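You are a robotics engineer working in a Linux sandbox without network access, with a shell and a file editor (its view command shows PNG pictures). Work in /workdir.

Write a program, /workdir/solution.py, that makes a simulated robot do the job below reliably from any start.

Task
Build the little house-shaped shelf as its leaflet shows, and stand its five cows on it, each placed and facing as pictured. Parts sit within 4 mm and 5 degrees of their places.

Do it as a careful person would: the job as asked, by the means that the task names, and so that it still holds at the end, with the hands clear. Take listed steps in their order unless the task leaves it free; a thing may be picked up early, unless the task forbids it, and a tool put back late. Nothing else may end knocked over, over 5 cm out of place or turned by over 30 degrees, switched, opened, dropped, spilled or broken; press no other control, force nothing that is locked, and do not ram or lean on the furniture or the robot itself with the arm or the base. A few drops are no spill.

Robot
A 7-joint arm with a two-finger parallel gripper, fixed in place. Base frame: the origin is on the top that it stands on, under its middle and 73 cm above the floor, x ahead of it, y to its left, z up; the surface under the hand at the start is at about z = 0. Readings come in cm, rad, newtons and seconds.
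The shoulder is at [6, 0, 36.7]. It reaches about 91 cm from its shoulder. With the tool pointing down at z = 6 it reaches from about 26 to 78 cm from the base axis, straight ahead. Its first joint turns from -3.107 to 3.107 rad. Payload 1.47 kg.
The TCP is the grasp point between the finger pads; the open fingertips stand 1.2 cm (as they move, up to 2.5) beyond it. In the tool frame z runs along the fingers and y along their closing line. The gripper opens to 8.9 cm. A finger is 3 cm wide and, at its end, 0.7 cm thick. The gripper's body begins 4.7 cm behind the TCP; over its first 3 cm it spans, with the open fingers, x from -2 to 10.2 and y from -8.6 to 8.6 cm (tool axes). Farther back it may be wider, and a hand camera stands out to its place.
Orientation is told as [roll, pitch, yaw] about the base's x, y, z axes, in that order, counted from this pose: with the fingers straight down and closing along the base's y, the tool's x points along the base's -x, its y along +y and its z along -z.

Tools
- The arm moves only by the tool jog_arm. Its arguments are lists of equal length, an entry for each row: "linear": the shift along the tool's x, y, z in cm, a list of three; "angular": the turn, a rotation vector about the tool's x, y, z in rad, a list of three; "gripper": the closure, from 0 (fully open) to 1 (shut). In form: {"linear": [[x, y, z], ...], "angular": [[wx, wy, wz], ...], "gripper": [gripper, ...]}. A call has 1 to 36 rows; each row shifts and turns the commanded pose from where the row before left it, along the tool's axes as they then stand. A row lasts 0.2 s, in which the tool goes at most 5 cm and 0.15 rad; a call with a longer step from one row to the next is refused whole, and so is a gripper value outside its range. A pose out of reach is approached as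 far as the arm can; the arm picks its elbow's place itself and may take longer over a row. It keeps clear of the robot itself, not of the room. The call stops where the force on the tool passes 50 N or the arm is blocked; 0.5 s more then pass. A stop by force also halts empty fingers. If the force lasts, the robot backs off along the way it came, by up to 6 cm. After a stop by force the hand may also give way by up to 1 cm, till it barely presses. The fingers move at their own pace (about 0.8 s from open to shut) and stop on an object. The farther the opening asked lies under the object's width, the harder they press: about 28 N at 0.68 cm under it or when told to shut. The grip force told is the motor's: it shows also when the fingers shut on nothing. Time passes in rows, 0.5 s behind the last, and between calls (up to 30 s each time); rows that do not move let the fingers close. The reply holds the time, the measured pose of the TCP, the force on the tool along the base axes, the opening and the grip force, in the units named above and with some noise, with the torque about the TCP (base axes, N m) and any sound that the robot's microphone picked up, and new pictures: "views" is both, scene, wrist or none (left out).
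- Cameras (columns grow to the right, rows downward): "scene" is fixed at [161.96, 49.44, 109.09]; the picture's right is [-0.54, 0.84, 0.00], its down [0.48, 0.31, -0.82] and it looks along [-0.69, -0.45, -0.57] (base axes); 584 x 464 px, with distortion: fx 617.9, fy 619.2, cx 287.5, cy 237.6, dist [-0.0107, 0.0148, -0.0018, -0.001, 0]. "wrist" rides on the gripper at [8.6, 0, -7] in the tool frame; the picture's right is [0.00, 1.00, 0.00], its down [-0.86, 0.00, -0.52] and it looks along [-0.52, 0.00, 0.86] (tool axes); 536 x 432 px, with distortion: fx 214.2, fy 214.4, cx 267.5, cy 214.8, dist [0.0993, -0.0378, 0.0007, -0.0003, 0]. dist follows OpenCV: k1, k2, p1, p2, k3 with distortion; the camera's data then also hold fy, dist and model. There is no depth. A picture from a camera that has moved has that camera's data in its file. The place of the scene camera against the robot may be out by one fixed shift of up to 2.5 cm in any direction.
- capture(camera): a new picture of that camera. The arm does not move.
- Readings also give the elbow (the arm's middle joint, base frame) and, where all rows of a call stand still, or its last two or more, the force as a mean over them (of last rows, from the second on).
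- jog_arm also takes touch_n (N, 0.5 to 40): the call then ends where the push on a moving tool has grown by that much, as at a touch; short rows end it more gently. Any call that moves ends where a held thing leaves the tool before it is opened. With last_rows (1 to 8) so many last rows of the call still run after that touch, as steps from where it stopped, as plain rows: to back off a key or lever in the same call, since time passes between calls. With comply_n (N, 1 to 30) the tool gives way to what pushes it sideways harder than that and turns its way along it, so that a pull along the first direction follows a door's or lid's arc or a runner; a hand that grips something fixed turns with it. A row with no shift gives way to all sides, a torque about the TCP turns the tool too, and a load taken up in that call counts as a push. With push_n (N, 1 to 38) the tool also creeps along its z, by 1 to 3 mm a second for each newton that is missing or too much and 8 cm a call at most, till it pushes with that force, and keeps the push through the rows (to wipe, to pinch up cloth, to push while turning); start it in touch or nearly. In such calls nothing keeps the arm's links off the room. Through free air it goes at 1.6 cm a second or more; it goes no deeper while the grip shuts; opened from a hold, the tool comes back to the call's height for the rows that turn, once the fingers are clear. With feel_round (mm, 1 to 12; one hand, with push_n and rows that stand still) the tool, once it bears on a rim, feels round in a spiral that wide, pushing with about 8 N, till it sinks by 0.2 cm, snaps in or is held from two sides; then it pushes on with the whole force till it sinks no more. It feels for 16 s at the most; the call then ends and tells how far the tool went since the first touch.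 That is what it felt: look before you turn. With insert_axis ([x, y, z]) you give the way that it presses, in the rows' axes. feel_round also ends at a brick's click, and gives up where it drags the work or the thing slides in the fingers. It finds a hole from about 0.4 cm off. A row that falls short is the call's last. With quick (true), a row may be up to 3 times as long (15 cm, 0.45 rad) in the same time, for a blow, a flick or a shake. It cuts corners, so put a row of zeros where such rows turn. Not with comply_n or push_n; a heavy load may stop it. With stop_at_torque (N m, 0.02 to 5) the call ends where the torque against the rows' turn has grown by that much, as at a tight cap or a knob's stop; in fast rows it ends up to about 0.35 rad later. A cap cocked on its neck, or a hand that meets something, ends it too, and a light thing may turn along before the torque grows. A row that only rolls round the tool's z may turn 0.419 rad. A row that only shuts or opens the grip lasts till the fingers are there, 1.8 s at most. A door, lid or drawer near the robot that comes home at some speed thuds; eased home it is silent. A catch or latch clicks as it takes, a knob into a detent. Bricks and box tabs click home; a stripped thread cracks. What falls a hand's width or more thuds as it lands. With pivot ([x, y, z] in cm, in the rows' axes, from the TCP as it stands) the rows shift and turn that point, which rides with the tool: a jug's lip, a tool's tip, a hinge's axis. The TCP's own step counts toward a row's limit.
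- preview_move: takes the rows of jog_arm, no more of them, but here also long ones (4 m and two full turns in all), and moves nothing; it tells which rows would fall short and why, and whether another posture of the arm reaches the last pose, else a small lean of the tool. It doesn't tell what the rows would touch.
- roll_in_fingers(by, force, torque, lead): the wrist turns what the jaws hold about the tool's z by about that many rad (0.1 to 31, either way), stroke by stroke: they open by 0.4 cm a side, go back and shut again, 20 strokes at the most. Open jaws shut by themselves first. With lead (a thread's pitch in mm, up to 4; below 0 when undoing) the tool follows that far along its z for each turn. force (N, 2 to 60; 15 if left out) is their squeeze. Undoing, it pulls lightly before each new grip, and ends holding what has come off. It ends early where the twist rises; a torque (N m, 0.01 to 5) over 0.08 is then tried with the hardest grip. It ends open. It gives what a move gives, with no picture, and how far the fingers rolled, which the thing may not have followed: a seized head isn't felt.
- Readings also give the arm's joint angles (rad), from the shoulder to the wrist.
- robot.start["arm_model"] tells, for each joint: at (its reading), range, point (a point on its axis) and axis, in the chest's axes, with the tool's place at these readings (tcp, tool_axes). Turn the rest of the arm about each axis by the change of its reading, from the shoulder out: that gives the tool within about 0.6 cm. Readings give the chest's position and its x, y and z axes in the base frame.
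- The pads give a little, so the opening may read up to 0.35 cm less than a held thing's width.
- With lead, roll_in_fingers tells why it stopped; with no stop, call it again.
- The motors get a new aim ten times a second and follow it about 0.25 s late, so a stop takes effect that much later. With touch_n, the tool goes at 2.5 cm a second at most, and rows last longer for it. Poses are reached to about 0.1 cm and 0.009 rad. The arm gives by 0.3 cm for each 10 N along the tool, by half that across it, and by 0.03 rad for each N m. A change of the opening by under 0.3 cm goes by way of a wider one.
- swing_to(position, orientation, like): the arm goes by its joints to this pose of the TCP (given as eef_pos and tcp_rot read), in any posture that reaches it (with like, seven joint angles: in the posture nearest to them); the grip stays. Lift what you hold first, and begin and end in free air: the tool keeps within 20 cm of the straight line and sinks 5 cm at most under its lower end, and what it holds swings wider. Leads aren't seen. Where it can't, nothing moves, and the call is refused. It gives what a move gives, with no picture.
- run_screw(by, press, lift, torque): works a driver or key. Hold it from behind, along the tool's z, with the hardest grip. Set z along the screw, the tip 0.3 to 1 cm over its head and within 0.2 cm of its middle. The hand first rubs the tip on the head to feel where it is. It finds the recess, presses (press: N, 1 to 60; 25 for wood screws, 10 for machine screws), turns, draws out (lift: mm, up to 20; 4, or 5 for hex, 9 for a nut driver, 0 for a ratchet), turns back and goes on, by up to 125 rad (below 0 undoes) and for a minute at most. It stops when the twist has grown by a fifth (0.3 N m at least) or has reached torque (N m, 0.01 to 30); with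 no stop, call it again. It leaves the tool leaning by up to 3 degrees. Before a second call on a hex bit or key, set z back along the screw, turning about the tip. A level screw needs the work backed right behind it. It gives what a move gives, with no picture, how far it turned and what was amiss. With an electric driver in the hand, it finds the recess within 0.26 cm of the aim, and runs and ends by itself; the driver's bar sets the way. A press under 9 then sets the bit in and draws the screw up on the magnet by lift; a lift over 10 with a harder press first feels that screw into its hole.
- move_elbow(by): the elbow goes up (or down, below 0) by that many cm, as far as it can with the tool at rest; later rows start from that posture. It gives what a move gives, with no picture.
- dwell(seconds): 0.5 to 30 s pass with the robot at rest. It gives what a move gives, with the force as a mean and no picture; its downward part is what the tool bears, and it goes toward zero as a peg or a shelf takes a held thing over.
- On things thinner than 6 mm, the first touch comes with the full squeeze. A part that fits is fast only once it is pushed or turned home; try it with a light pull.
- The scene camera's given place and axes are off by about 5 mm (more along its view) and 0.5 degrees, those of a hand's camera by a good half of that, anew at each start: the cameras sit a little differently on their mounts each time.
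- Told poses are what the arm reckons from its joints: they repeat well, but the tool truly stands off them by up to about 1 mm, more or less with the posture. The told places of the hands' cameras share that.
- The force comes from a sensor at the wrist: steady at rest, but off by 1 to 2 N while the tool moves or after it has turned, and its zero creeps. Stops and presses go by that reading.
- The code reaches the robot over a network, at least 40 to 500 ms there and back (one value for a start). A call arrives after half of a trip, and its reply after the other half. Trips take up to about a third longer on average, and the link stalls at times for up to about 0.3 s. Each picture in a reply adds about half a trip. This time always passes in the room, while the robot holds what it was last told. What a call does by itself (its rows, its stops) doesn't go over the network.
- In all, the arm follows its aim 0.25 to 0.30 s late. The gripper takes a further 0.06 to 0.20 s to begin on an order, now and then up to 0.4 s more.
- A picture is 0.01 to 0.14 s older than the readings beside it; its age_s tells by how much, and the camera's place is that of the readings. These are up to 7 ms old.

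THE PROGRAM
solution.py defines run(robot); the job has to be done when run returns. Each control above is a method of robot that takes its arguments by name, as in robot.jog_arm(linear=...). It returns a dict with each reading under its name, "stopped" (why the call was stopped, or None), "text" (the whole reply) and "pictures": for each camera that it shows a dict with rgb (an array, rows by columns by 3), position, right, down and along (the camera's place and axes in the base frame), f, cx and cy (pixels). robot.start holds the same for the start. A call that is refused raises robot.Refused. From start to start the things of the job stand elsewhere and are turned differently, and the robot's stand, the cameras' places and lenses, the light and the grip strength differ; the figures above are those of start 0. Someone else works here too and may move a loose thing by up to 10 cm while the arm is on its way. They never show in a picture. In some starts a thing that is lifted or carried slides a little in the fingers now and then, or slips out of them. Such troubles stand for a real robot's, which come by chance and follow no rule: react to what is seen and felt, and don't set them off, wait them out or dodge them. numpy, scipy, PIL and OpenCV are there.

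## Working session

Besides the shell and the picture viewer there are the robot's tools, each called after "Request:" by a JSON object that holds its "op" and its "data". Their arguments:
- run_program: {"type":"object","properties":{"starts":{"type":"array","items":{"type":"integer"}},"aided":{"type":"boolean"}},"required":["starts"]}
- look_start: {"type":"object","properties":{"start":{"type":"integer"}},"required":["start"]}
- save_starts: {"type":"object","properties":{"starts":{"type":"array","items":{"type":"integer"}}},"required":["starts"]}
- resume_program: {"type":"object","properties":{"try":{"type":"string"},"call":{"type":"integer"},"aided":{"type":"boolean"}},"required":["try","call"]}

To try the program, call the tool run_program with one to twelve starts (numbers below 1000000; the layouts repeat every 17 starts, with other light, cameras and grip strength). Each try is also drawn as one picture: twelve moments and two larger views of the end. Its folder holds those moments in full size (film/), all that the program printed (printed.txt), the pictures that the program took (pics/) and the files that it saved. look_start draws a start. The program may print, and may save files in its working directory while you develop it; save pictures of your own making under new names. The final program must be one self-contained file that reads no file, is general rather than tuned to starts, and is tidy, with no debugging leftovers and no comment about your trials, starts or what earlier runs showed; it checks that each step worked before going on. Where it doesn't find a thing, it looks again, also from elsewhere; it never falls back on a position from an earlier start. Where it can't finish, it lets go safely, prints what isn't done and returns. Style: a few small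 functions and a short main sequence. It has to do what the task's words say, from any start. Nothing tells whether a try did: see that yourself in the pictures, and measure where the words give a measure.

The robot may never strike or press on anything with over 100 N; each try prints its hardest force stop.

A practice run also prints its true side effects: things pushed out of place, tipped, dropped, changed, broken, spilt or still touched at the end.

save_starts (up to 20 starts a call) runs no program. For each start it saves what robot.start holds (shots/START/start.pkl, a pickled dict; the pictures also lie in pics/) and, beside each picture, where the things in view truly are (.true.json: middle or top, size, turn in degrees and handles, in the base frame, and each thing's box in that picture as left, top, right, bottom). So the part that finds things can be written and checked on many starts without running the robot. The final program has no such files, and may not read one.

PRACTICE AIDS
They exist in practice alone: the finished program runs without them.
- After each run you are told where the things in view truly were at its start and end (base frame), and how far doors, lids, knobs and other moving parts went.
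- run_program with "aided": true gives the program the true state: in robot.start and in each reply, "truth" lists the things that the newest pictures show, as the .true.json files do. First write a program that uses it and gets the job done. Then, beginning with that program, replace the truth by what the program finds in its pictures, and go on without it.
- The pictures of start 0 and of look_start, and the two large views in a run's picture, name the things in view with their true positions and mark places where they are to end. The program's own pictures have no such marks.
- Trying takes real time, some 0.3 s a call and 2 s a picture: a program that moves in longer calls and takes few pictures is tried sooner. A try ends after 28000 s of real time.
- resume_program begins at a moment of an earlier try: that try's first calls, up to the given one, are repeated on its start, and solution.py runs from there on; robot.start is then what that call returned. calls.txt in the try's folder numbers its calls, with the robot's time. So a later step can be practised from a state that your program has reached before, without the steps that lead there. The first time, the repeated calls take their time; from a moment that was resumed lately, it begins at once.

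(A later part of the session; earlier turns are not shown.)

```bash
cd /workdir; cat src/d_bench.py src/e_skill.py
```

```text
# ---------------------------------------------------------------- the work table

CELL = 0.2
SURE = 0.5


class Part:
    """A thing on the table. Once it is mounted, home is its pose on the plinth."""

    def __init__(self, kind):
        self.kind, self.place, self.home = kind, None, None


class Bench:
    """Keeps track of where the parts are, and moves the hand among them."""

    def __init__(self, robot):
        self.arm, self.mount = Arm(robot), np.zeros(6)
        self.parts = [Part(kind) for kind in (PLINTH, LEAFLET, ROOF, TOP, SHELF, SIDE, SIDE, SLAT, SLAT, SLAT,
                                              YELLOW, PINK, BROWN, WHITE, BLACK)]
        self.plinth, self.leaflet = self.parts[:2]
        self.fixtures = skin(ROBOT_STAND, 0.4)
        self.held, self.in_hand, self.first_places = None, None, []

    def others(self, *left_out):
        return [part for part in self.parts if part.place is not None and part not in (self.held, *left_out)]

    def house(self):
        return [part for part in self.parts if part.home is not None]

    def loose(self):
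        return [part for part in self.others(self.plinth, self.leaflet) if part.home is None]

    def move(self, part, place):
        part.place = place
        for member in self.house() if part is self.plinth else ():
            member.place = place @ member.home

    def heights(self, margin, left_out=()):
        """A map of how high the things on the table stand, widened by the margin."""
        points = np.vstack([self.fixtures] + [apply(part.place, part.kind.skin) for part in self.others(*left_out)])
        heights = np.zeros((1200, 1200), np.float32)
        np.maximum.at(heights, cells(points), np.float32(points[:, 2] + margin))
        return cv2.dilate(heights, cv2.getStructuringElement(cv2.MORPH_ELLIPSE, (2 * round(margin / CELL) + 1,) * 2))

    def can_reach(self, tools, opening, heights):
        """Which poses of the tool are clear of everything and in reach, also from a little above."""
        good = above(heights, np.array(tools), hand_skin(opening))
        for lift in (0, 5):
            if good.any():
                good[good] = self.arm.solve(pose(z=lift) @ np.array(tools)[good])[1]
        return good

    def travel(self, goal):
        """Goes up, across and down to the goal, no higher than the things in between demand."""
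        arm, heights = self.arm, self.heights(2)
        body = hand_skin(arm.opening)[::2]
        if self.held:
            body = np.vstack([body, apply(self.in_hand, self.held.kind.skin[::5])])
        lifts = np.array([pose(z=z) for z in range(40)])
        up, down = arm.solve(lifts @ arm.aim)[0], arm.solve(lifts @ goal)[0]
        for column, wrist in ((up, arm.joints[6]), (down, down[0, 6])):
            column[:, 6] = np.clip(np.unwrap(np.r_[wrist, column[:, 6]])[1:], -3, 3)
        for level in range(0, 50, 2):
            i, j = np.int32(np.clip([level - arm.aim[2, 3], level - goal[2, 3]], 0, 39))
            if above(np.maximum(heights, 1.5), arm.forward(np.linspace(up[i], down[j], 60))[0], body).all():
                corners = np.vstack([up[:i + 1], down[j::-1]])
                return arm.follow(np.vstack([np.linspace(a, b, int(norm(b - a) * 300) + 2) for a, b in zip(corners, corners[1:])]))
        raise Setback("there is no free way for the hand")

    def view(self):
        arm = self.arm
        arm.rows([arm.aim], views="wrist")
        view = View(arm.reply["pictures"]["wrist"], self.mount)
        view.hand = view.silhouette(hand_solids(arm.opening)[:8], arm.tool, 4)
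        view.hand[355:] = True
        return view

    def look_at(self, point, distance, bearing=0, leans=(20, 0, 35)):
        """A picture of a point from about that far. At bearing 0 the camera is on the hand's outer side."""
        outward = np.degrees(np.arctan2(point[1], point[0] - 6))
        tools = [pose(*point, outward + 180 + bearing + turn, lean) @ pose(z=distance + back) @ DOWN
                 for back, turn, lean in product((0, 8, 20, 35), (0, 40, -40, 80, -80), leans)]
        good = self.can_reach(tools, self.arm.opening, self.heights(3))
        if not good.any():
            raise Setback("there is no place to look from")
        self.travel(tools[good.argmax()])
        return self.view()

    def sights(self, part, views, place=None):
        """Pairs each view with its pixels where nothing hides the part or may be taken for it."""
        result = []
        for view in views:
            hidden, eye = view.hand.copy(), view.told[:3, 3]
            for other in self.others(part):
                middle = apply(other.place, other.kind.skin).mean(axis=0)
                if (place is None or other.kind.colours == part.kind.colours
                        or middle[2] > place[2, 3] and norm(middle - eye) < norm(place[:3, 3] - eye)):
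                    hidden |= view.silhouette(other.kind.solids, other.place, 1)
            if self.held not in (None, part):
                hidden |= view.silhouette(self.held.kind.solids, self.arm.tool @ self.in_hand, 2)
            result.append((view, ~hidden))
        return result

    def find(self, part, views, middle, radius):
        """Searches the views for a part; notes its place and tells whether it is there."""
        match = search(part.kind, part.kind.rests, self.sights(part, views), middle, radius)
        if match.quality > SURE and match.in_view > 0.4:
            self.move(part, match.place)
            return True
        return False

    def check(self, part, view, place, **freedom):
        """Fits a part that should be close to the given place."""
        return refine(part.kind, place, self.sights(part, [view], place), **freedom)

    def survey(self):
        """Finds the plinth, calibrates the hand camera on it, and finds everything else."""
        arm = self.arm
        scene = View(arm.robot.start["pictures"]["scene"], np.zeros(6))
        ground = np.array(box(range(-85, 86), range(-85, 86), [1]))
        green = ground[(sample(scene.coloured(PLINTH.colours), scene.project(ground)) > 0.9) & (norm(ground, axis=1) < 85)]
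        middle = np.median(green, axis=0) if len(green) > 50 else arm.tool[:3, 3]
        arm.line(pose(z=41 - arm.aim[2, 3]) @ arm.aim, 3)
        views = []
        for turn in (-50, -20, 10, 40):
            self.travel(pose(6, yaw=np.degrees(np.arctan2(middle[1], middle[0] - 6)) + turn) @ pose(42, 0, 41, 180, 26) @ DOWN)
            views.append(self.view())
        if not (self.find(self.plinth, views, middle, 50) and self.find(self.leaflet, views, self.plinth.place[:3, 3], 45)):
            raise Setback("the plinth or the leaflet is nowhere to be seen")
        self.fixtures = np.vstack([self.fixtures, apply(self.leaflet.place, skin(WALL, 0.5))])
        for bearing, distance, lean in ((-100, 18, 35), (-20, 14, 0), (50, 14, 30), (130, 18, 5)):
            views.append(self.look_at(self.plinth.place[:3, 3], distance, bearing, (lean, 15)))
        self.plinth.place = refine(PLINTH, self.plinth.place, self.sights(self.plinth, views), calibrate=True).place
        for part in self.parts[2:]:
            self.find(part, views, self.plinth.place[:3, 3], 60)
        for part in self.parts[2:]:
            if part.place is None:
                self.seek(part, self.plinth.place[:3, 3])
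        self.first_places = [(part.kind, part.place) for part in self.others(self.leaflet)]

    def seek(self, part, middle):
        """Looks for a part close up, first at the given point and then farther and farther from it."""
        ring = [apply(pose(*middle[:2], yaw=yaw), [(reach, 0, 1)])[0] for reach in (16, 36) for yaw in range(0, 360, 1440 // reach)]
        for point, distance in [((*middle[:2], 1), 15)] + [(point, 24) for point in ring if 22 < norm(point) < 88]:
            if self.find(part, [self.look_at(point, distance)], np.array(point), distance):
                return
        raise Setback(f"the {part.kind.name} is nowhere to be seen")


def cells(points):
    return tuple(np.moveaxis(np.clip(np.int32(points[..., :2] / CELL + 600), 0, 1199), -1, 0))


def above(heights, poses, body):
    """For each pose, whether all of the body's points stay above the height map."""
    return np.array([(points[:, 2] > heights[cells(points)]).all() for points in (apply(place, body) for place in poses)])


# ---------------------------------------------------------------- planning

PLAY_AT_PICKING, PLAY_AT_RELEASE = 1.2, 0.5


MARGINS = 1.2, 0.4


def usable(bench, options, place, heights):
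    """The grasps with which the hand can take a part that is at this place."""
    options = [grasp for grasp in options if above(heights, [place @ grasp.tool], hand_skin(grasp.width + PLAY_AT_PICKING))[0]]
    tools = [pose(z=lift) @ place @ grasp.tool for grasp in options for lift in (0, 5)]
    return options and list(compress(options, bench.arm.solve(tools)[1].reshape(-1, 2).all(axis=1)))


def ways_to_mount(bench, step):
    """The (grasp, home) pairs with which the hand fits into the house as it now stands."""
    house = np.vstack([PLINTH.skin] + [apply(member.home, member.kind.skin) for member in bench.house()])
    ways = []
    for grasp, home in product(step.kind.firm, step.homes):
        points = apply(inv(step.shy @ home @ grasp.tool), house)
        faces = [ConvexHull(solid).equations for solid in hand_solids(grasp.width + PLAY_AT_RELEASE)]
        if min((face[:, :3] @ points.T + face[:, 3:]).max(axis=0).min() for face in faces) > step.room:
            ways.append((grasp, home))
    heights = bench.heights(1, [bench.plinth, *bench.house()])
    for shift in (pose(), step.lead_in):
        tools = [bench.plinth.place @ shift @ home @ grasp.tool for grasp, home in ways]
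        ways = [way for way, good in zip(ways, bench.can_reach(tools, 6, heights)) if good]
    return ways


def parking_places(bench, part):
    """Free places on the table, or on the battens, where a part can be put down to be taken anew."""
    racks = [(kind, place) for kind, place in bench.first_places if kind in (SIDE, SLAT)]
    for (kind, place), yaw in product(racks, (0, 180)):
        if kind is part.kind and not any(near(place, other.place, 5, 181) for other in bench.others(part)):
            yield place @ pose(yaw=yaw)
    taken = racks + [(other.kind, other.place) for other in bench.others(part)]
    taken = cKDTree(np.vstack([bench.fixtures] + [apply(place, kind.skin) for kind, place in taken])[:, :2])
    table = ConvexHull(np.vstack([(0, 0, 0)] + [apply(place, kind.skin) for kind, place in bench.first_places])[:, :2]).equations
    spots = np.array([spot for spot in product(range(-72, 73, 2), repeat=2) if 28 < norm(spot) < 72 and (table @ (*spot, 1)).max() < -2])
    for spot, yaw in product(spots[np.argsort(-taken.query(spots)[0])[:120:2]], range(0, 360, 20)):
        place = pose(*spot, 0, yaw) @ part.kind.rests[0]
        points = apply(place, part.kind.skin[::20])[:, :2]
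        if (points @ table[:, :2].T + table[:, 2]).max() < 1 and taken.query(points, distance_upper_bound=3)[0].min() > 2.5:
            yield place


Move = namedtuple("Move", "part grasp home parking")


def parking_move(bench, part, suits):
    """A move that takes the part to a parking place that suits, or None."""
    options = part.kind.firm + part.kind.rough
    for margin in MARGINS:
        heights = bench.heights(margin, [part])
        now = usable(bench, options, part.place, heights)
        for place in parking_places(bench, part) if now else ():
            for grasp in usable(bench, now, place, heights) if suits(place) else ():
                return Move(part, grasp, None, place)


def plan(bench, step):
    """The next move: a part goes to its home, or one in the way is put aside, or it is put where it is easier to take."""
    parts, ways = [part for part in bench.loose() if part.kind is step.kind], ways_to_mount(bench, step)
    firm = [grasp for grasp, _ in ways]
    for margin in MARGINS:
        moves = [Move(part, grasp, home, None) for part in parts
                 for good in usable(bench, firm, part.place, bench.heights(margin, [part]))[:1]
                 for grasp, home in ways if grasp is good]
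        if moves:
            return min(moves, key=lambda move: firm.index(move.grasp))

    def roomy(part, place):
        return usable(bench, firm, place, heights[part])

    def blockers(options):
        for part, other in product(parts, bench.loose()):
            if other is not part and near(part.place, other.place, 30, 181):
                for grasp in usable(bench, options, part.place, bench.heights(MARGINS[-1], [part, other]))[:1]:
                    hand = cKDTree(apply(part.place @ grasp.tool, hand_skin(grasp.width))[:, :2])
                    yield parking_move(bench, other, lambda place: hand.query(apply(place, other.kind.skin[::50])[:, :2])[0].min() > 5)

    heights = {part: bench.heights(MARGINS[0], [part]) for part in parts}
    moves = chain(blockers(firm), (parking_move(bench, part, partial(roomy, part)) for part in parts),
                  blockers(step.kind.firm + step.kind.rough))
    for move in filter(None, moves):
        return move
    raise Setback(f"the hand cannot get at the {step.kind.name}")


# ---------------------------------------------------------------- handling

def up(height, place):
    return pose(z=height) @ place


def pick(bench, part, grasp):
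    """Takes a last close look at the part, grips it and lifts it."""
    arm = bench.arm
    arm.open(grasp.width + PLAY_AT_PICKING)
    top = apply(part.place, part.kind.skin)[:, 2].max()
    hover = top + 1.5 - apply(part.place @ grasp.tool, hand_skin(grasp.width))[:, 2].min()
    bench.travel(up(hover, part.place @ grasp.tool))
    match = bench.check(part, bench.view(), part.place)
    if match.quality < SURE:
        raise Setback(f"the {part.kind.name} is not where it was")
    part.place = match.place
    arm.line(up(hover - 1, part.place @ grasp.tool))
    if arm.line(part.place @ grasp.tool, 0.4, touch_n=6) and not near(arm.tool, part.place @ grasp.tool, 0.3, 2):
        raise Setback(f"the fingers met something beside the {part.kind.name}")
    arm.open(0)
    if abs(arm.opening - grasp.width) > 0.7:
        raise Setback(f"the {part.kind.name} is not properly between the fingers")
    bench.held, bench.in_hand = part, inv(arm.tool) @ part.place
    measure_hold(bench, bench.view(), grasp)
    arm.line(up(3, arm.aim), 0.6)
    measure_hold(bench, bench.view(), grasp)


def measure_hold(bench, view, grasp):
    """Measures how the part now sits in the fingers."""
    tool = bench.arm.tool
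    match = bench.check(bench.held, view, tool @ bench.in_hand, play=(0.3, 0.1, 0.3, 0.02, 0.05, 0.02),
                        axes=tool @ pose(z=fingertip(grasp.width) - 0.5))
    bench.in_hand = inv(tool) @ match.place


def steer(bench, place, tries=4):
    """Brings the held part to a place, making up for what the arm falls short."""
    arm, low = bench.arm, apply(place, bench.held.kind.skin)[:, 2]
    foot = bench.held.kind.skin[low < low.min() + 0.3].mean(axis=0, keepdims=True)
    arm.line(place @ inv(bench.in_hand), 0.8)
    for _ in range(tries):
        miss = (apply(place, foot) - apply(arm.tool @ bench.in_hand, foot))[0]
        print("miss", (miss @ bench.plinth.place[:3, :3]).round(3))
        if norm(miss[:2]) < 0.025:
            break
        arm.line(pose(*miss) @ arm.aim)


def mount(bench, step, part, grasp, home):
    arm, plinth = bench.arm, bench.plinth
    bench.travel(plinth.place @ step.lead_in @ home @ inv(bench.in_hand))
    view = bench.view()
    measure_hold(bench, view, grasp)
    bench.move(plinth, bench.check(plinth, view, plinth.place, play=(0.1, 0.1, 0.03, 0.001, 0.001, 0.01)).place)
    way = plinth.place[:3, :3] @ step.lead_in[:3, 3] / norm(step.lead_in[:3, 3])
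    depth = {SIDE: 1.6, SLAT: 1.6, SHELF: 5.6, TOP: 2.2, ROOF: 1.2}.get(part.kind, 0) + 0.4
    steer(bench, pose(*way * depth) @ plinth.place @ home)
    arm.line(pose(*way * (step.shy[2, 3] - depth - 0.1 * (part.kind is not SHELF))) @ arm.aim, 0.12, touch_n=5)
    arm.rows([arm.aim] * 2)
    print("at", show(inv(plinth.place) @ arm.tool @ bench.in_hand, home))
    measure_hold(bench, bench.view(), grasp)
    print("at", show(inv(plinth.place) @ arm.tool @ bench.in_hand, home))
    let_go(bench, grasp)
    part.home = home
    bench.move(plinth, plinth.place)
    bench.check(part, bench.view(), part.place, play=(0.5, 0.5, 0.5, 0.05, 0.05, 0.05))
    arm.robot.capture(camera="scene")


def let_go(bench, grasp):
    arm, part = bench.arm, bench.held
    part.place, bench.held = arm.tool @ bench.in_hand, None
    arm.open(grasp.width + PLAY_AT_RELEASE)
    arm.line(up(4, arm.aim), 0.5)


def park(bench, grasp, place):
    bench.travel(up(2, place @ grasp.tool))
    bench.arm.line(place @ grasp.tool, 0.25, touch_n=4)
    let_go(bench, grasp)


def do_step(bench, step):
    for attempt in range(5):
        try:
            part = min([part for part in bench.loose() if part.kind is step.kind], key=lambda part: norm(part.place[:2, 3]))
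            move = plan(bench, step)
            if attempt or "cow" in step.kind.name:
                bench.seek(move.part, move.part.place[:3, 3])
                move = plan(bench, step)
            pick(bench, move.part, move.grasp)
            if move.home is not None:
                return mount(bench, step, move.part, move.grasp, move.home)
            park(bench, move.grasp, move.parking)
        except Setback as why:
            print(why)
            if bench.held:
                raise


def run(robot):
    bench = Bench(robot)
    bench.survey()
    for step in STEPS:
        do_step(bench, step)
```

```bash
cd /workdir; cat dev/hook.py dev/ed.py dev/tp.py dev/tp.sh
```

```text
# ================= dev hook
import builtins, pickle, traceback, time
LOG=open('log.txt','w'); np.set_printoptions(suppress=True,linewidth=200)
def print(*a): builtins.print(*a,file=LOG,flush=True)
def fm(v,n=2): return '('+' '.join('%.*f'%(n,x) for x in v)+')'
def show(A,B): return fm((A-B)[:3,3])+fm(np.degrees(Rotation.from_matrix((A@inv(B))[:3,:3]).as_rotvec()),1)
class Spy:
    def __init__(s,r): s.r=r; s.start=r.start; s.Refused=r.Refused; s.n=0; s.b=None; s.said={}
    def __getattr__(s,name):
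        def f(**k):
            r=getattr(s.r,name)(**k); s.n+=1; b=s.b
            if 'eef_pos' in r:
                F=np.array(r['wrist_force'])@(b.plinth.place[:3,:3] if b.plinth.place is not None else np.eye(3))
                print('    #%d'%s.n,name[:3],len(k.get('linear',())),{a:v for a,v in k.items() if a not in('linear','angular','gripper')} or '','t%.0f'%r['clock'],fm(r['eef_pos']),'F'+fm(F,1),'w',r['width'],r['grasp_force'],'q'+fm(r['joint angles'],1),r['stopped'] or '',[l for l in r['text'].split('\n') if any(w in l.lower() for w in('sound','heard','click','thud','felt'))] or '')
            if r.get('pictures'):
                pickle.dump((r,[(p.place,p.home) for p in b.parts],b.mount,b.parts.index(b.held) if b.held else None,b.in_hand,[(p.kind.name) for p in b.parts]),open('r%03d.pkl'%s.n,'wb'))
                tr=r.get('truth') or []; P=[t for t in tr if t['name']=='green plinth']
                for t in tr if P and b.plinth.place is not None else []:
                    c=(np.array(t['centre'])-P[0]['centre'])@b.plinth.place[:3,:3]+(0,0,1.1)
                    if abs(c[0])<11 and abs(c[1])<5:
                        m=(fm(c,1) if t is not P[0] else fm(t['centre'],1),(t['yaw']-P[0]['yaw']+45)%90-45,t['tilt']); key=(t['name'],round(c[0]/4))
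                        if s.said.get(key)!=m: print('      TRUE',t['name'],*m); s.said[key]=m
            return r
        return f
def wrap(o,name,after):
    f=o[name] if isinstance(o,dict) else getattr(o,name)
    def g(*a,**k):
        r=f(*a,**k); after(r,*a,**k); return r
    o.__setitem__(name,g) if isinstance(o,dict) else setattr(o,name,g)
wrap(Bench,'__init__',lambda r,b,robot:setattr(robot,'b',b))
wrap(Bench,'survey',lambda r,b:print('SURVEY',b.mount.round(4),[(p.kind.name[:5],fm(p.place[:3,3],1)) for p in b.parts]))
wrap(Bench,'check',lambda m,b,p,v,place,**k:print('  check',p.kind.name,'q%.2f v%.2f'%m[1:],show(inv(b.plinth.place)@m.place,inv(b.plinth.place)@place)))
wrap(globals(),'search',lambda m,k,*a:print('  search',k.name,'q%.2f v%.2f'%m[1:],m.place is not None and show(m.place,pose())))
wrap(globals(),'plan',lambda m,b,s:print('PLAN',s.kind.name,':',m.part.kind.name,(m.part.kind.firm+m.part.kind.rough).index(m.grasp),'home' if m.parking is None else 'park'+fm(m.parking[:3,3],0)))
_run=run
def run(robot):
    try: _run(Spy(robot))
    except Exception: print(traceback.format_exc()); builtins.print(traceback.format_exc()[-300:])
def sub(f,a,b):
    f='/workdir/'+(f if '/' in f else 'src/'+f); s=open(f).read(); assert s.count(a)==1,(s.count(a),a); open(f,'w').write(s.replace(a,b))
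def cut(f,a,z,b):
    f='/workdir/'+(f if '/' in f else 'src/'+f); s=open(f).read(); assert s.count(a)==1,(s.count(a),a); i=s.index(a); j=s.index(z,i+1) if z else len(s); open(f,'w').write(s[:i]+b+s[j:])
import sys,pickle,glob,time
exec(''.join(open(f).read() for f in sorted(glob.glob('src/[a-d]_*.py'))))
LAY=pickle.load(open('dev/layouts.pkl','rb'))
def world(n):
    class R: start=pickle.load(open(f'shots/{n}/start.pkl','rb'))
    b=Bench(R); tr=list(LAY[n])
    for p in b.parts:
        k=p.kind; key={'plinth':'green pl'}.get(k.name,k.name); ts=[t for t in tr if key in t['name']]
        if not ts: p.place=pose(b.plinth.place[0,3],b.plinth.place[1,3]-{5:34,10:33,15:30}[n],0,-90); continue
        t=ts[0]; tr.remove(t)
        p.place=pose(*t['centre'][:2],0,t['yaw']+{'side board':180,'slat':90,'leaflet':90}.get(k.name,0))@k.rests[k in(SIDE,SLAT)]
    b.fixtures=np.vstack([b.fixtures,apply(b.leaflet.place,skin(WALL,.5))]); b.first_places=[(p.kind,p.place) for p in b.others(b.leaflet)]
    return b
if __name__=='__main__':
  for n in map(int,sys.argv[1:]):
    b=world(n); o=[]; t0=time.time()
    for s in STEPS:
        p=min([p for p in b.parts if p.kind is s.kind and p.home is None],key=lambda p:abs(norm(p.place[:2,3])-50)); w=s.kind.name[:3]
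        try:
            for i in range(4):
                p,g,h,park=plan(b,s); w+=':'+p.kind.name[:3]*(p.kind is not s.kind)+'%d'%(p.kind.firm+p.kind.rough).index(g)
                if park is None: w+='b'*(h is not s.homes[0]); break
                w+='P'; p.place=park
        except Setback as e:
            p=[p for p in b.loose() if p.kind is s.kind][0]; H=b.heights(.4,[p]); G=p.kind.firm+p.kind.rough; K=b.arm.solve([p.place@g.tool for g in G])[1]
            w+=':FAIL(%d,%s)'%(len(ways_to_mount(b,p,s)),''.join('xkco'[int(above(H,[p.place@g.tool],hand_skin(g.width+1.2))[0])+2*k] for g,k in zip(G,K)) if p.kind is not SLAT else '')
        if p.kind is not s.kind: p=[p for p in b.loose() if p.kind is s.kind][0]
        p.home=s.homes[0]; p.place=b.plinth.place@p.home; o.append(w)
    print(n,round(time.time()-t0),' '.join(o),flush=True)
export OMP_NUM_THREADS=1; (python dev/tp.py 0 2 4 6 8 10 12 14 16 > /tmp/o0 2>&1 & python dev/tp.py 1 3 5 7 9 11 13 15 > /tmp/o1 2>&1; wait); cat /tmp/o0 /tmp/o1 | sort -n -s
```

```bash
cd /workdir; ls runs/009_start13 runs/009_start13/film runs/009_start13/pics; cut -c1-230 runs/009_start13/log.txt; cat runs/009_start13/printed.txt
```

```text
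runs/009_start13:
calls.txt
film
film.png
log.txt
pics
printed.txt
r003.pkl
r005.pkl
r007.pkl
r009.pkl
r011.pkl
r013.pkl
r015.pkl
r017.pkl
r020.pkl
r024.pkl
r026.pkl
r028.pkl
r036.pkl
r039.pkl
r040.pkl
r043.pkl
r047.pkl
r049.pkl
r052.pkl
r060.pkl
r063.pkl
r064.pkl
r066.pkl
r069.pkl
r073.pkl
r075.pkl
r078.pkl
r086.pkl
r089.pkl
r090.pkl
solution.py

runs/009_start13/film:
00_0s.png
01_14s.png
02_40s.png
03_78s.png
04_90s.png
05_107s.png
06_127s.png
07_146s.png
08_163s.png
09_184s.png
10_221s.png
11_223s.png

runs/009_start13/pics:
000_scene.json
000_scene.png
000_wrist.json
000_wrist.png
004_wrist.json
004_wrist.png
006_wrist.json
006_wrist.png
009_wrist.json
009_wrist.png
011_wrist.json
011_wrist.png
014_wrist.json
014_wrist.png
017_wrist.json
017_wrist.png
020_wrist.json
020_wrist.png
023_wrist.json
023_wrist.png
027_wrist.json
027_wrist.png
033_wrist.json
033_wrist.png
035_wrist.json
035_wrist.png
038_wrist.json
038_wrist.png
047_wrist.json
047_wrist.png
051_wrist.json
051_wrist.png
052_scene.json
052_scene.png
056_wrist.json
056_wrist.png
060_wrist.json
060_wrist.png
063_wrist.json
063_wrist.png
067_wrist.json
067_wrist.png
076_wrist.json
076_wrist.png
079_wrist.json
079_wrist.png
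080_scene.json
080_scene.png
082_wrist.json
082_wrist.png
086_wrist.json
086_wrist.png
091_wrist.json
091_wrist.png
093_wrist.json
093_wrist.png
097_wrist.json
097_wrist.png
106_wrist.json
106_wrist.png
110_wrist.json
110_wrist.png
111_scene.json
111_scene.png
    #1 jog 6  t2 (47.96 -23.46 40.96) F(-0.1 0.1 -0.1) w 8.87 0.1 q(-0.5 0.0 0.0 1.8 0.0 1.3 2.6)  
    #2 jog 23  t7 (31.98 -33.05 41.04) F(-0.8 0.0 1.1) w 8.87 0.1 q(-0.5 -0.6 -0.4 2.5 -0.3 0.8 0.2)  
    #3 jog 1 {'views': 'wrist'} t8 (31.99 -33.05 41.01) F(-0.8 -0.1 1.3) w 8.87 0.1 q(-0.5 -0.6 -0.4 2.5 -0.3 0.8 0.2)  
    #4 jog 8  t11 (45.03 -15.59 41.06) F(-0.9 0.1 1.8) w 8.87 0.1 q(-0.1 -0.5 -0.2 2.5 -0.2 0.8 0.1)  
    #5 jog 1 {'views': 'wrist'} t12 (45.00 -15.63 41.03) F(-1.1 -0.2 1.3) w 8.87 0.1 q(-0.1 -0.5 -0.2 2.5 -0.2 0.8 0.1)  
    #6 jog 8  t14 (47.58 6.01 41.05) F(-1.2 -0.1 1.3) w 8.87 0.0 q(0.2 -0.5 -0.0 2.5 -0.0 0.8 0.0)  
    #7 jog 1 {'views': 'wrist'} t15 (47.58 5.96 41.03) F(-1.1 -0.2 1.2) w 8.87 0.0 q(0.2 -0.5 -0.0 2.5 -0.0 0.8 0.0)  
    #8 jog 8  t18 (39.00 25.93 41.09) F(-1.1 -0.2 1.1) w 8.87 0.1 q(0.5 -0.5 0.2 2.5 0.1 0.8 -0.1)  
    #9 jog 1 {'views': 'wrist'} t19 (39.03 25.90 41.08) F(-1.1 -0.2 1.3) w 8.87 0.0 q(0.5 -0.5 0.2 2.5 0.1 0.8 -0.1)  
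  search plinth q0.73 v0.98 (41.49 -5.62 -0.04)(-0.0 0.0 -134.0)
  search leaflet q0.57 v0.71 (71.05 15.69 0.10)(-0.0 0.0 44.9)
    #10 jog 27  t27 (44.82 4.12 14.71) F(0.1 -0.7 0.9) w 8.87 0.0 q(0.1 0.4 0.2 2.2 -0.6 1.1 2.7)  
    #11 jog 1 {'views': 'wrist'} t28 (44.84 4.14 14.71) F(0.1 -0.6 1.1) w 8.87 0.1 q(0.1 0.4 0.2 2.2 -0.6 1.1 2.7)  
      TRUE green plinth (41.6 -6.2 1.1) 0.0 0
    #12 jog 19  t33 (41.49 -5.69 13.98) F(1.2 -0.9 0.9) w 8.87 0.0 q(-0.4 0.0 0.3 2.7 -0.0 0.5 0.4)  
    #13 jog 1 {'views': 'wrist'} t34 (41.51 -5.66 13.99) F(1.0 -1.0 1.0) w 8.87 0.1 q(-0.4 0.0 0.3 2.7 -0.0 0.5 0.4)  
    #14 jog 24  t40 (36.18 -10.22 12.11) F(0.9 -1.1 1.4) w 8.87 0.0 q(-0.6 0.0 0.1 2.8 1.3 0.5 -2.4)  
    #15 jog 1 {'views': 'wrist'} t41 (36.19 -10.22 12.10) F(1.0 -1.0 1.3) w 8.87 0.1 q(-0.6 0.0 0.1 2.8 1.3 0.5 -2.4)  
    #16 jog 15  t45 (42.32 -6.94 17.93) F(0.7 -0.6 0.6) w 8.87 0.0 q(-0.5 -0.0 0.3 2.5 0.1 0.7 -2.4)  
    #17 jog 1 {'views': 'wrist'} t46 (42.34 -6.95 17.95) F(0.7 -0.7 0.4) w 8.87 0.0 q(-0.5 -0.0 0.3 2.5 0.1 0.7 -2.4)  
  search roof q0.94 v1.00 (78.04 -16.01 -0.17)(0.0 0.0 128.7)
  search top board q0.92 v1.00 (40.46 17.58 0.50)(-0.0 0.0 -49.6)
  search shelf board q0.79 v1.00 (44.61 -19.14 0.61)(-0.0 -0.0 55.8)
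  search side board q0.87 v1.00 (23.49 9.12 1.75)(0.0 0.0 51.6)
  search side board q0.86 v1.00 (30.56 3.51 1.73)(-0.0 -0.0 51.7)
  search slat q0.91 v1.00 (64.61 -36.33 1.28)(0.0 0.0 60.2)
  search slat q0.90 v1.00 (52.94 -29.64 1.24)(0.0 -0.0 60.3)
  search slat q0.87 v1.00 (58.79 -33.01 1.20)(-0.0 0.0 60.6)
  search yellow cow q0.74 v1.00 (55.64 5.90 2.34)(-0.0 -0.0 153.5)
  search pink cow q0.73 v1.00 (53.66 -9.35 2.36)(-0.0 -0.0 162.5)
  search brown cow q0.67 v1.00 (63.24 -5.59 2.31)(-0.0 0.0 -130.1)
  search white cow q0.79 v1.00 (46.57 27.89 2.40)(0.0 -0.0 155.3)
  search black cow q0.75 v1.00 (62.96 2.10 2.31)(-0.0 0.0 -118.6)
SURVEY [ 0.2558  0.187  -0.394   0.0035  0.0043 -0.0005] [('plint', '(41.6 -6.2 0.0)'), ('leafl', '(71.0 15.7 0.1)'), ('roof', '(78.0 -16.0 -0.2)'), ('top b', '(40.5 17.6 0.5)'), ('shelf', '(44.6 -19.1 0.6)'), ('side ', '(23.5 9.1
PLAN side board : side board 6 home
    #18 jog 4  t78 (42.34 -6.95 17.94) F(0.6 -0.8 0.4) w 6.79 0.1 q(-0.5 -0.0 0.3 2.5 0.1 0.7 -2.4)  
    #19 jog 20  t83 (25.00 11.01 6.52) F(1.2 -0.9 0.1) w 6.79 0.1 q(0.2 0.5 0.4 2.4 -0.4 1.1 0.1)  
    #20 jog 1 {'views': 'wrist'} t84 (25.00 11.01 6.54) F(1.2 -0.8 0.4) w 6.79 0.1 q(0.2 0.5 0.4 2.4 -0.4 1.1 0.1)  
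  check side board q0.52 v1.00 (0.15 0.10 0.05)(-0.0 0.0 0.1)
    #21 jog 1  t86 (24.96 10.81 5.56) F(1.2 -0.8 0.2) w 6.79 0.1 q(0.2 0.5 0.4 2.4 -0.4 1.1 0.1)  
    #22 jog 5 {'touch_n': 6} t88 (24.95 10.88 3.82) F(-0.0 -0.0 0.2) w 6.79 0.1 q(0.3 0.6 0.4 2.4 -0.4 1.0 0.1)  
    #23 jog 4  t90 (24.97 10.93 3.90) F(0.4 -0.1 3.9) w 5.61 22.6 q(0.3 0.6 0.4 2.4 -0.4 1.0 0.1)  
    #24 jog 1 {'views': 'wrist'} t91 (24.97 10.93 3.90) F(0.4 -0.0 4.0) w 5.61 22.7 q(0.3 0.6 0.4 2.4 -0.4 1.0 0.1)  
  check side board q0.90 v0.85 (-0.04 -0.04 -0.50)(-0.5 4.7 0.4)
    #25 jog 6  t93 (24.96 10.83 6.86) F(-0.3 0.0 -0.4) w 5.61 22.1 q(0.2 0.5 0.4 2.4 -0.4 1.1 0.1)  
    #26 jog 1 {'views': 'wrist'} t94 (24.95 10.83 6.84) F(0.0 0.0 -0.6) w 5.61 22.6 q(0.2 0.5 0.4 2.4 -0.4 1.1 0.1)  
  check side board q0.79 v0.77 (0.10 -0.03 -0.01)(0.1 -0.0 0.5)
    #27 jog 27  t101 (45.70 -1.26 15.22) F(-0.1 -0.4 0.3) w 5.61 22.6 q(-0.2 0.1 0.0 2.6 1.5 0.6 -2.4)  
    #28 jog 1 {'views': 'wrist'} t102 (45.70 -1.25 15.20) F(-0.1 -0.4 0.6) w 5.61 22.6 q(-0.2 0.1 0.0 2.6 1.5 0.6 -2.4)  
      TRUE grooved side board (-8.4 -0.5 12.6) 0.0 5
  check side board q0.91 v0.28 (0.37 -0.01 0.14)(-0.6 -4.3 -0.1)
  check plinth q0.91 v0.14 (0.00 0.00 -0.00)(0.0 -0.0 -0.1)
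    #29 jog 2  t103 (45.90 -1.16 13.90) F(0.1 -0.6 0.8) w 5.61 22.9 q(-0.3 0.1 0.0 2.6 1.6 0.7 -2.6)  
miss [ 0.052 -0.06  -0.032]
    #30 jog 1  t104 (45.78 -1.12 13.89) F(-0.1 -0.4 0.8) w 5.61 22.7 q(-0.3 0.1 0.0 2.6 1.6 0.7 -2.6)  
miss [-0.025  0.054 -0.018]
    #31 jog 1  t105 (45.79 -1.12 13.89) F(-0.1 -0.5 0.6) w 5.61 23.0 q(-0.3 0.1 0.0 2.6 1.6 0.7 -2.6)  
miss [-0.019  0.049 -0.018]
    #32 jog 1  t106 (45.89 -1.09 13.88) F(-0.1 -0.5 0.7) w 5.61 23.1 q(-0.3 0.1 0.0 2.6 1.6 0.7 -2.6)  
miss [ 0.073 -0.002 -0.008]
    #33 jog 1  t107 (45.78 -1.21 13.85) F(-0.1 -0.6 0.7) w 5.61 21.9 q(-0.3 0.1 0.0 2.6 1.6 0.7 -2.6)  
    #34 jog 18 {'touch_n': 5} t111 (45.81 -1.16 11.83) F(-0.2 0.2 -0.5) w 5.61 23.1 q(-0.3 0.2 0.0 2.6 1.7 0.7 -2.7)  
    #35 jog 2  t112 (45.81 -1.16 11.84) F(-0.2 -0.1 -0.5) w 5.61 23.1 q(-0.3 0.2 0.0 2.6 1.7 0.7 -2.7)  
at (0.03 -0.01 -0.03)(0.0 -0.0 0.0)
    #36 jog 1 {'views': 'wrist'} t113 (45.81 -1.16 11.84) F(-0.1 0.0 -0.6) w 5.61 22.6 q(-0.3 0.2 0.0 2.6 1.7 0.7 -2.7)  
      TRUE grooved side board (-8.7 -0.5 9.5) 0.0 0
  check side board q0.93 v0.25 (-0.01 -0.00 0.02)(-0.3 0.3 -0.1)
at (0.02 -0.01 -0.01)(-0.3 0.3 -0.0)
    #37 jog 4  t115 (45.81 -1.16 11.83) F(-0.2 -0.1 -0.0) w 6.11 0.0 q(-0.3 0.2 0.0 2.6 1.7 0.7 -2.7)  
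    #38 jog 9  t118 (45.81 -1.26 15.77) F(-0.1 0.1 -0.2) w 6.11 0.0 q(-0.3 0.1 -0.0 2.6 1.6 0.7 -2.5)  
    #39 jog 1 {'views': 'wrist'} t118 (45.81 -1.26 15.75) F(0.0 0.0 -0.1) w 6.11 0.0 q(-0.3 0.1 -0.0 2.6 1.6 0.7 -2.5)  
      TRUE grooved side board (-8.7 -0.5 9.4) 0.0 0
  check side board q0.93 v0.25 (0.03 -0.04 -0.07)(0.2 0.4 -0.1)
PLAN side board : side board 11 home
    #41 jog 4  t121 (45.81 -1.26 15.78) F(-0.1 -0.1 -0.0) w 6.79 0.1 q(-0.3 0.1 -0.0 2.6 1.6 0.7 -2.5)  
    #42 jog 28  t128 (33.82 7.64 6.53) F(0.4 0.5 -1.0) w 6.79 0.1 q(-0.1 0.5 0.5 2.4 -0.6 1.0 0.0)  
    #43 jog 1 {'views': 'wrist'} t128 (33.84 7.62 6.57) F(0.2 0.5 -0.8) w 6.79 0.0 q(-0.1 0.5 0.5 2.4 -0.6 1.0 0.0)  
  check side board q0.73 v1.00 (0.17 0.06 0.02)(-0.0 0.0 -0.0)
    #44 jog 1  t130 (33.72 7.45 5.54) F(0.3 0.4 -0.9) w 6.79 0.1 q(-0.1 0.5 0.5 2.4 -0.6 1.0 0.0)  
    #45 jog 5 {'touch_n': 6} t131 (33.73 7.44 3.86) F(0.1 -0.1 0.1) w 6.79 0.0 q(-0.0 0.6 0.4 2.4 -0.6 0.9 0.1)  
    #46 jog 4  t133 (33.73 7.44 3.88) F(-0.1 0.1 0.2) w 5.61 22.9 q(-0.0 0.6 0.4 2.4 -0.6 0.9 0.1)  
    #47 jog 1 {'views': 'wrist'} t134 (33.73 7.44 3.88) F(-0.0 -0.0 0.2) w 5.61 22.7 q(-0.0 0.6 0.4 2.4 -0.6 0.9 0.1)  
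  check side board q0.58 v0.72 (-0.06 0.06 -0.40)(-0.3 3.6 0.8)
    #48 jog 6  t136 (33.68 7.42 6.94) F(0.1 -0.1 -0.7) w 5.61 22.7 q(-0.1 0.5 0.5 2.4 -0.6 1.0 0.0)  
    #49 jog 1 {'views': 'wrist'} t137 (33.69 7.43 6.92) F(-0.1 -0.1 -0.7) w 5.61 22.9 q(-0.1 0.5 0.5 2.4 -0.6 1.0 0.0)  
  check side board q0.61 v0.71 (0.01 -0.03 0.03)(-0.1 0.2 -0.2)
    #50 jog 36  t146 (36.54 -9.76 21.87) F(-1.4 0.0 0.1) w 5.61 22.8 q(-0.1 0.2 0.2 2.3 -0.6 1.5 2.6)  
    #51 jog 3  t147 (36.45 -10.65 17.82) F(-1.3 0.0 0.1) w 5.61 22.9 q(-0.2 0.3 0.3 2.3 -0.6 1.4 2.8)  
    #52 jog 1 {'views': 'wrist'} t148 (36.44 -10.64 17.86) F(-1.4 0.2 0.1) w 5.61 22.7 q(-0.2 0.3 0.3 2.3 -0.6 1.4 2.8)  
      TRUE grooved side board (8.6 -0.5 12.6) 0.0 4
  check side board q0.92 v0.22 (-0.31 -0.02 0.01)(0.3 2.8 0.1)
  check plinth q0.94 v0.21 (0.00 -0.02 -0.00)(0.0 0.0 0.0)
    #53 jog 2  t149 (36.46 -10.66 16.77) F(-1.3 0.2 0.2) w 5.61 23.5 q(-0.2 0.4 0.3 2.2 -0.7 1.4 2.8)  
miss [-0.092  0.038 -0.127]
    #54 jog 1  t150 (36.56 -10.65 16.65) F(-1.4 0.2 0.1) w 5.61 22.1 q(-0.2 0.4 0.2 2.2 -0.7 1.4 2.8)  
miss [-0.015 -0.027 -0.007]
    #55 jog 1  t151 (36.56 -10.65 16.66) F(-1.4 0.2 0.1) w 5.61 22.7 q(-0.2 0.4 0.2 2.2 -0.7 1.4 2.8)  
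miss [-0.015 -0.027 -0.017]
    #56 jog 1  t152 (36.54 -10.54 16.65) F(-1.3 0.2 0.3) w 5.61 22.6 q(-0.2 0.4 0.3 2.2 -0.7 1.4 2.8)  
miss [ 0.05   0.064 -0.007]
    #57 jog 1  t153 (36.52 -10.66 16.63) F(-1.4 0.2 0.2) w 5.61 22.4 q(-0.2 0.4 0.2 2.2 -0.7 1.4 2.8)  
    #58 jog 18 {'touch_n': 5} t155 (36.50 -10.69 16.10) F(-0.1 -0.1 -0.5) w 5.61 22.5 q(-0.2 0.4 0.2 2.2 -0.7 1.4 2.9) stopped in row 7: the force on the tool changed by as much as was asked; the commanded pose now lies on the row
    #59 jog 2  t156 (36.51 -10.69 16.12) F(-0.1 0.1 -0.5) w 5.61 22.6 q(-0.2 0.4 0.2 2.2 -0.7 1.4 2.9)  
at (0.07 0.03 1.48)(-0.1 -0.1 0.1)
    #60 jog 1 {'views': 'wrist'} t157 (36.50 -10.69 16.12) F(-0.1 0.1 -0.5) w 5.61 22.9 q(-0.2 0.4 0.2 2.2 -0.7 1.4 2.9)  
      TRUE grooved side board (8.8 -0.5 11.0) 0.0 1
  check side board q0.92 v0.22 (-0.01 0.01 0.01)(0.0 0.3 -0.1)
at (0.07 0.04 1.49)(-0.1 0.2 0.0)
    #61 jog 4  t159 (36.51 -10.69 16.11) F(0.0 0.1 0.1) w 6.11 0.0 q(-0.2 0.4 0.2 2.2 -0.7 1.4 2.9)  
    #62 jog 9  t162 (36.50 -10.66 20.11) F(-0.1 0.1 -0.3) w 6.11 0.0 q(-0.2 0.3 0.3 2.2 -0.6 1.5 2.8)  
    #63 jog 1 {'views': 'wrist'} t163 (36.50 -10.67 20.09) F(-0.1 0.0 -0.2) w 6.11 0.1 q(-0.2 0.3 0.3 2.2 -0.6 1.5 2.8)  
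      TRUE grooved side board (8.8 -0.5 9.4) 0.0 0
  check side board q0.94 v0.28 (-0.00 0.05 -0.08)(-0.0 -0.3 0.2)
PLAN black cow : black cow 1 home
    #65 jog 35  t171 (57.84 1.93 15.09) F(1.2 -0.4 0.2) w 6.11 0.0 q(-0.1 0.3 0.1 2.4 -0.3 0.1 0.2)  
    #66 jog 1 {'views': 'wrist'} t172 (57.84 1.93 15.12) F(1.2 -0.5 0.3) w 6.11 0.1 q(-0.1 0.3 0.1 2.4 -0.3 0.1 0.2)  
  search black cow q0.81 v1.00 (62.98 2.08 2.39)(0.0 -0.0 -118.9)
PLAN black cow : black cow 1 home
    #67 jog 4  t176 (57.86 1.85 15.10) F(1.3 -0.4 0.3) w 3.19 0.0 q(-0.1 0.3 0.1 2.4 -0.3 0.1 0.2)  
    #68 jog 15  t179 (63.03 2.96 9.11) F(1.3 -0.1 0.2) w 3.19 0.0 q(-0.5 0.7 0.5 2.1 -0.6 0.1 -0.7)  
    #69 jog 1 {'views': 'wrist'} t180 (63.04 2.98 9.15) F(1.2 -0.4 0.1) w 3.19 0.1 q(-0.5 0.7 0.5 2.1 -0.6 0.1 -0.7)  
  check black cow q0.74 v0.62 (-0.08 -0.00 0.01)(-0.0 0.0 0.5)
    #70 jog 1  t181 (63.07 3.10 8.17) F(1.3 -0.4 0.0) w 3.19 0.1 q(-0.5 0.7 0.4 2.1 -0.6 0.1 -0.7)  
    #71 jog 10 {'touch_n': 6} t184 (63.06 3.06 4.30) F(-0.1 0.1 -0.1) w 3.19 0.1 q(-0.4 0.8 0.3 2.0 -0.6 0.0 -0.7)  
    #72 jog 4  t186 (63.06 3.05 4.32) F(0.1 0.2 0.6) w 2.01 22.9 q(-0.4 0.8 0.3 2.0 -0.6 0.0 -0.7)  
    #73 jog 1 {'views': 'wrist'} t187 (63.05 3.05 4.32) F(0.0 0.1 0.8) w 2.01 22.4 q(-0.4 0.8 0.3 2.0 -0.6 0.0 -0.7)  
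  check black cow q0.60 v0.32 (-0.03 -0.04 0.08)(0.4 -0.6 -0.5)
    #74 jog 5  t189 (63.02 3.05 7.31) F(0.1 0.1 -0.4) w 2.01 22.9 q(-0.5 0.7 0.4 2.1 -0.6 0.1 -0.7)  
    #75 jog 1 {'views': 'wrist'} t190 (63.01 3.05 7.27) F(-0.1 -0.1 -0.4) w 2.01 22.9 q(-0.5 0.7 0.4 2.1 -0.6 0.1 -0.7)  
  check black cow q0.68 v0.33 (-0.06 -0.06 0.11)(0.0 0.2 -0.1)
    #76 jog 36  t198 (50.28 -1.01 26.94) F(0.1 0.1 -1.1) w 2.01 22.8 q(-1.0 -0.3 0.9 2.5 0.8 0.6 1.3)  
    #77 jog 35  t206 (44.18 -2.29 7.78) F(-1.3 1.1 -2.6) w 2.01 22.8 q(-0.3 0.4 0.3 2.4 2.5 0.0 2.8)  
    #78 jog 1 {'views': 'wrist'} t207 (44.16 -2.28 7.80) F(-1.3 1.1 -2.7) w 2.01 22.6 q(-0.3 0.4 0.3 2.4 2.5 0.0 2.8)  
      TRUE little black cow (-3.7 -0.2 5.9) 2.0 3
  check black cow q0.00 v0.00 (0.00 0.00 -0.00)(-0.0 -0.0 0.0)
  check plinth q0.95 v0.29 (0.05 0.04 -0.00)(-0.0 -0.0 0.2)
    #79 jog 2  t208 (44.10 -2.32 6.70) F(-1.3 1.0 -2.7) w 2.01 23.2 q(-0.2 0.4 0.2 2.4 2.6 0.0 2.8)  
miss [-0.097  0.013  0.036]
    #80 jog 1  t209 (44.23 -2.20 6.81) F(-1.3 1.0 -2.6) w 2.01 22.8 q(-0.2 0.4 0.2 2.4 2.6 0.0 2.8)  
miss [ 0.08   0.003 -0.074]
    #81 jog 1  t210 (44.12 -2.31 6.65) F(-1.4 1.0 -2.6) w 2.01 22.7 q(-0.2 0.4 0.2 2.4 2.6 0.0 2.8)  
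miss [-0.076  0.005  0.086]
    #82 jog 1  t211 (44.25 -2.22 6.78) F(-1.3 1.2 -2.7) w 2.01 23.2 q(-0.2 0.4 0.2 2.4 2.6 0.0 2.8)  
miss [ 0.079 -0.026 -0.044]
    #83 jog 1  t212 (44.12 -2.34 6.76) F(-1.4 1.2 -2.7) w 2.01 22.6 q(-0.3 0.4 0.2 2.4 2.6 0.0 2.8)  
    #84 jog 5 {'touch_n': 5} t214 (44.14 -2.26 6.56) F(0.1 -0.4 1.0) w 2.01 22.9 q(-0.2 0.4 0.2 2.4 2.6 0.0 2.8) stopped in row 5: the force on the tool changed by as much as was asked; the commanded pose now lies on the row's lin
    #85 jog 2  t215 (44.13 -2.27 6.57) F(-0.0 -0.3 0.8) w 2.01 22.7 q(-0.2 0.4 0.2 2.4 2.6 0.0 2.8)  
at (0.04 -0.03 0.23)(0.2 0.3 0.1)
    #86 jog 1 {'views': 'wrist'} t216 (44.13 -2.27 6.57) F(0.2 -0.4 0.8) w 2.01 23.0 q(-0.2 0.4 0.2 2.4 2.6 0.0 2.8)  
      TRUE grooved side board (-8.8 -0.6 9.4) 0.0 0
      TRUE little black cow (-3.6 -0.4 4.6) -3.0 1
  check black cow q0.00 v0.00 (0.00 0.00 0.00)(-0.0 -0.0 0.0)
at (0.04 -0.03 0.23)(0.2 0.3 0.1)
    #87 jog 4  t218 (44.14 -2.26 6.59) F(0.1 -0.5 0.8) w 2.48 0.1 q(-0.3 0.4 0.2 2.4 2.6 0.0 2.8)  
    #88 jog 9  t221 (44.15 -2.26 10.58) F(0.1 -0.1 -0.2) w 2.48 0.0 q(-0.5 0.3 0.5 2.4 2.5 -0.1 2.9)  
    #89 jog 1 {'views': 'wrist'} t222 (44.15 -2.26 10.57) F(-0.0 -0.1 -0.2) w 2.48 0.1 q(-0.5 0.3 0.5 2.4 2.5 -0.1 2.9)  
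      TRUE grooved side board (-8.7 -0.5 9.4) 0.0 0
      TRUE little black cow (-3.6 -0.4 4.6) -3.0 0
  check black cow q0.60 v0.08 (0.15 -0.20 0.06)(0.3 -0.1 -0.1)
PLAN pink cow : pink cow 11 home
Traceback (most recent call last):
  File "solution.py", line 849, in run
    try: _run(Spy(robot))
         ~~~~^^^^^^^^^^^^
  File "solution.py", line 810, in run
    do_step(bench, step)
    ~~~~~~~^^^^^^^^^^^^^
  File "solution.py", line 794, in do_step
    bench.seek(move.part, move.part.place[:3, 3])
    ~~~~~~~~~~^^^^^^^^^^^^^^^^^^^^^^^^^^^^^^^^^^^
  File "solution.py", line 599, in seek
    if self.find(part, [self.look_at(point, distance)], np.array(point), distance):
                        ~~~~~~~~~~~~^^^^^^^^^^^^^^^^^
  File "solution.py", line 540, in look_at
    self.travel(tools[good.argmax()])
    ~~~~~~~~~~~^^^^^^^^^^^^^^^^^^^^^^
  File "solution.py", line 521, in travel
    return arm.follow(np.vstack([np.linspace(a, b, int(norm(b - a) * 300) + 2) for a, b in zip(corners, corners[1:])]))
           ~~~~~~~~~~^^^^^^^^^^^^^^^^^^^^^^^^^^^^^^^^^^^^^^^^^^^^^^^^^^^^^^^^^^^^^^^^^^^^^^^^^^^^^^^^^^^^^^^^^^^^^^^^^^
  File "solution.py", line 278, in follow
    stopped = self.rows(poses[1:][np.r_[np.flatnonzero(np.diff(time // 1)), -1]])
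  File "solution.py", line 265, in rows
    self.reply = self.robot.jog_arm(linear=shifts.tolist(), angular=turns.tolist(),
                 ~~~~~~~~~~~~~~~~~~^^^^^^^^^^^^^^^^^^^^^^^^^^^^^^^^^^^^^^^^^^^^^^^^
  File "solution.py", line 823, in f
    r=getattr(s.r,name)(**k); s.n+=1; b=s.b
Refused: row 1 steps farther than a row can; nothing moved

n f
    r=getattr(s.r,name)(**k); s.n+=1; b=s.b
           ~~~~~~~~~~~~^^
Refused: row 1 steps farther than a row can; nothing moved
```

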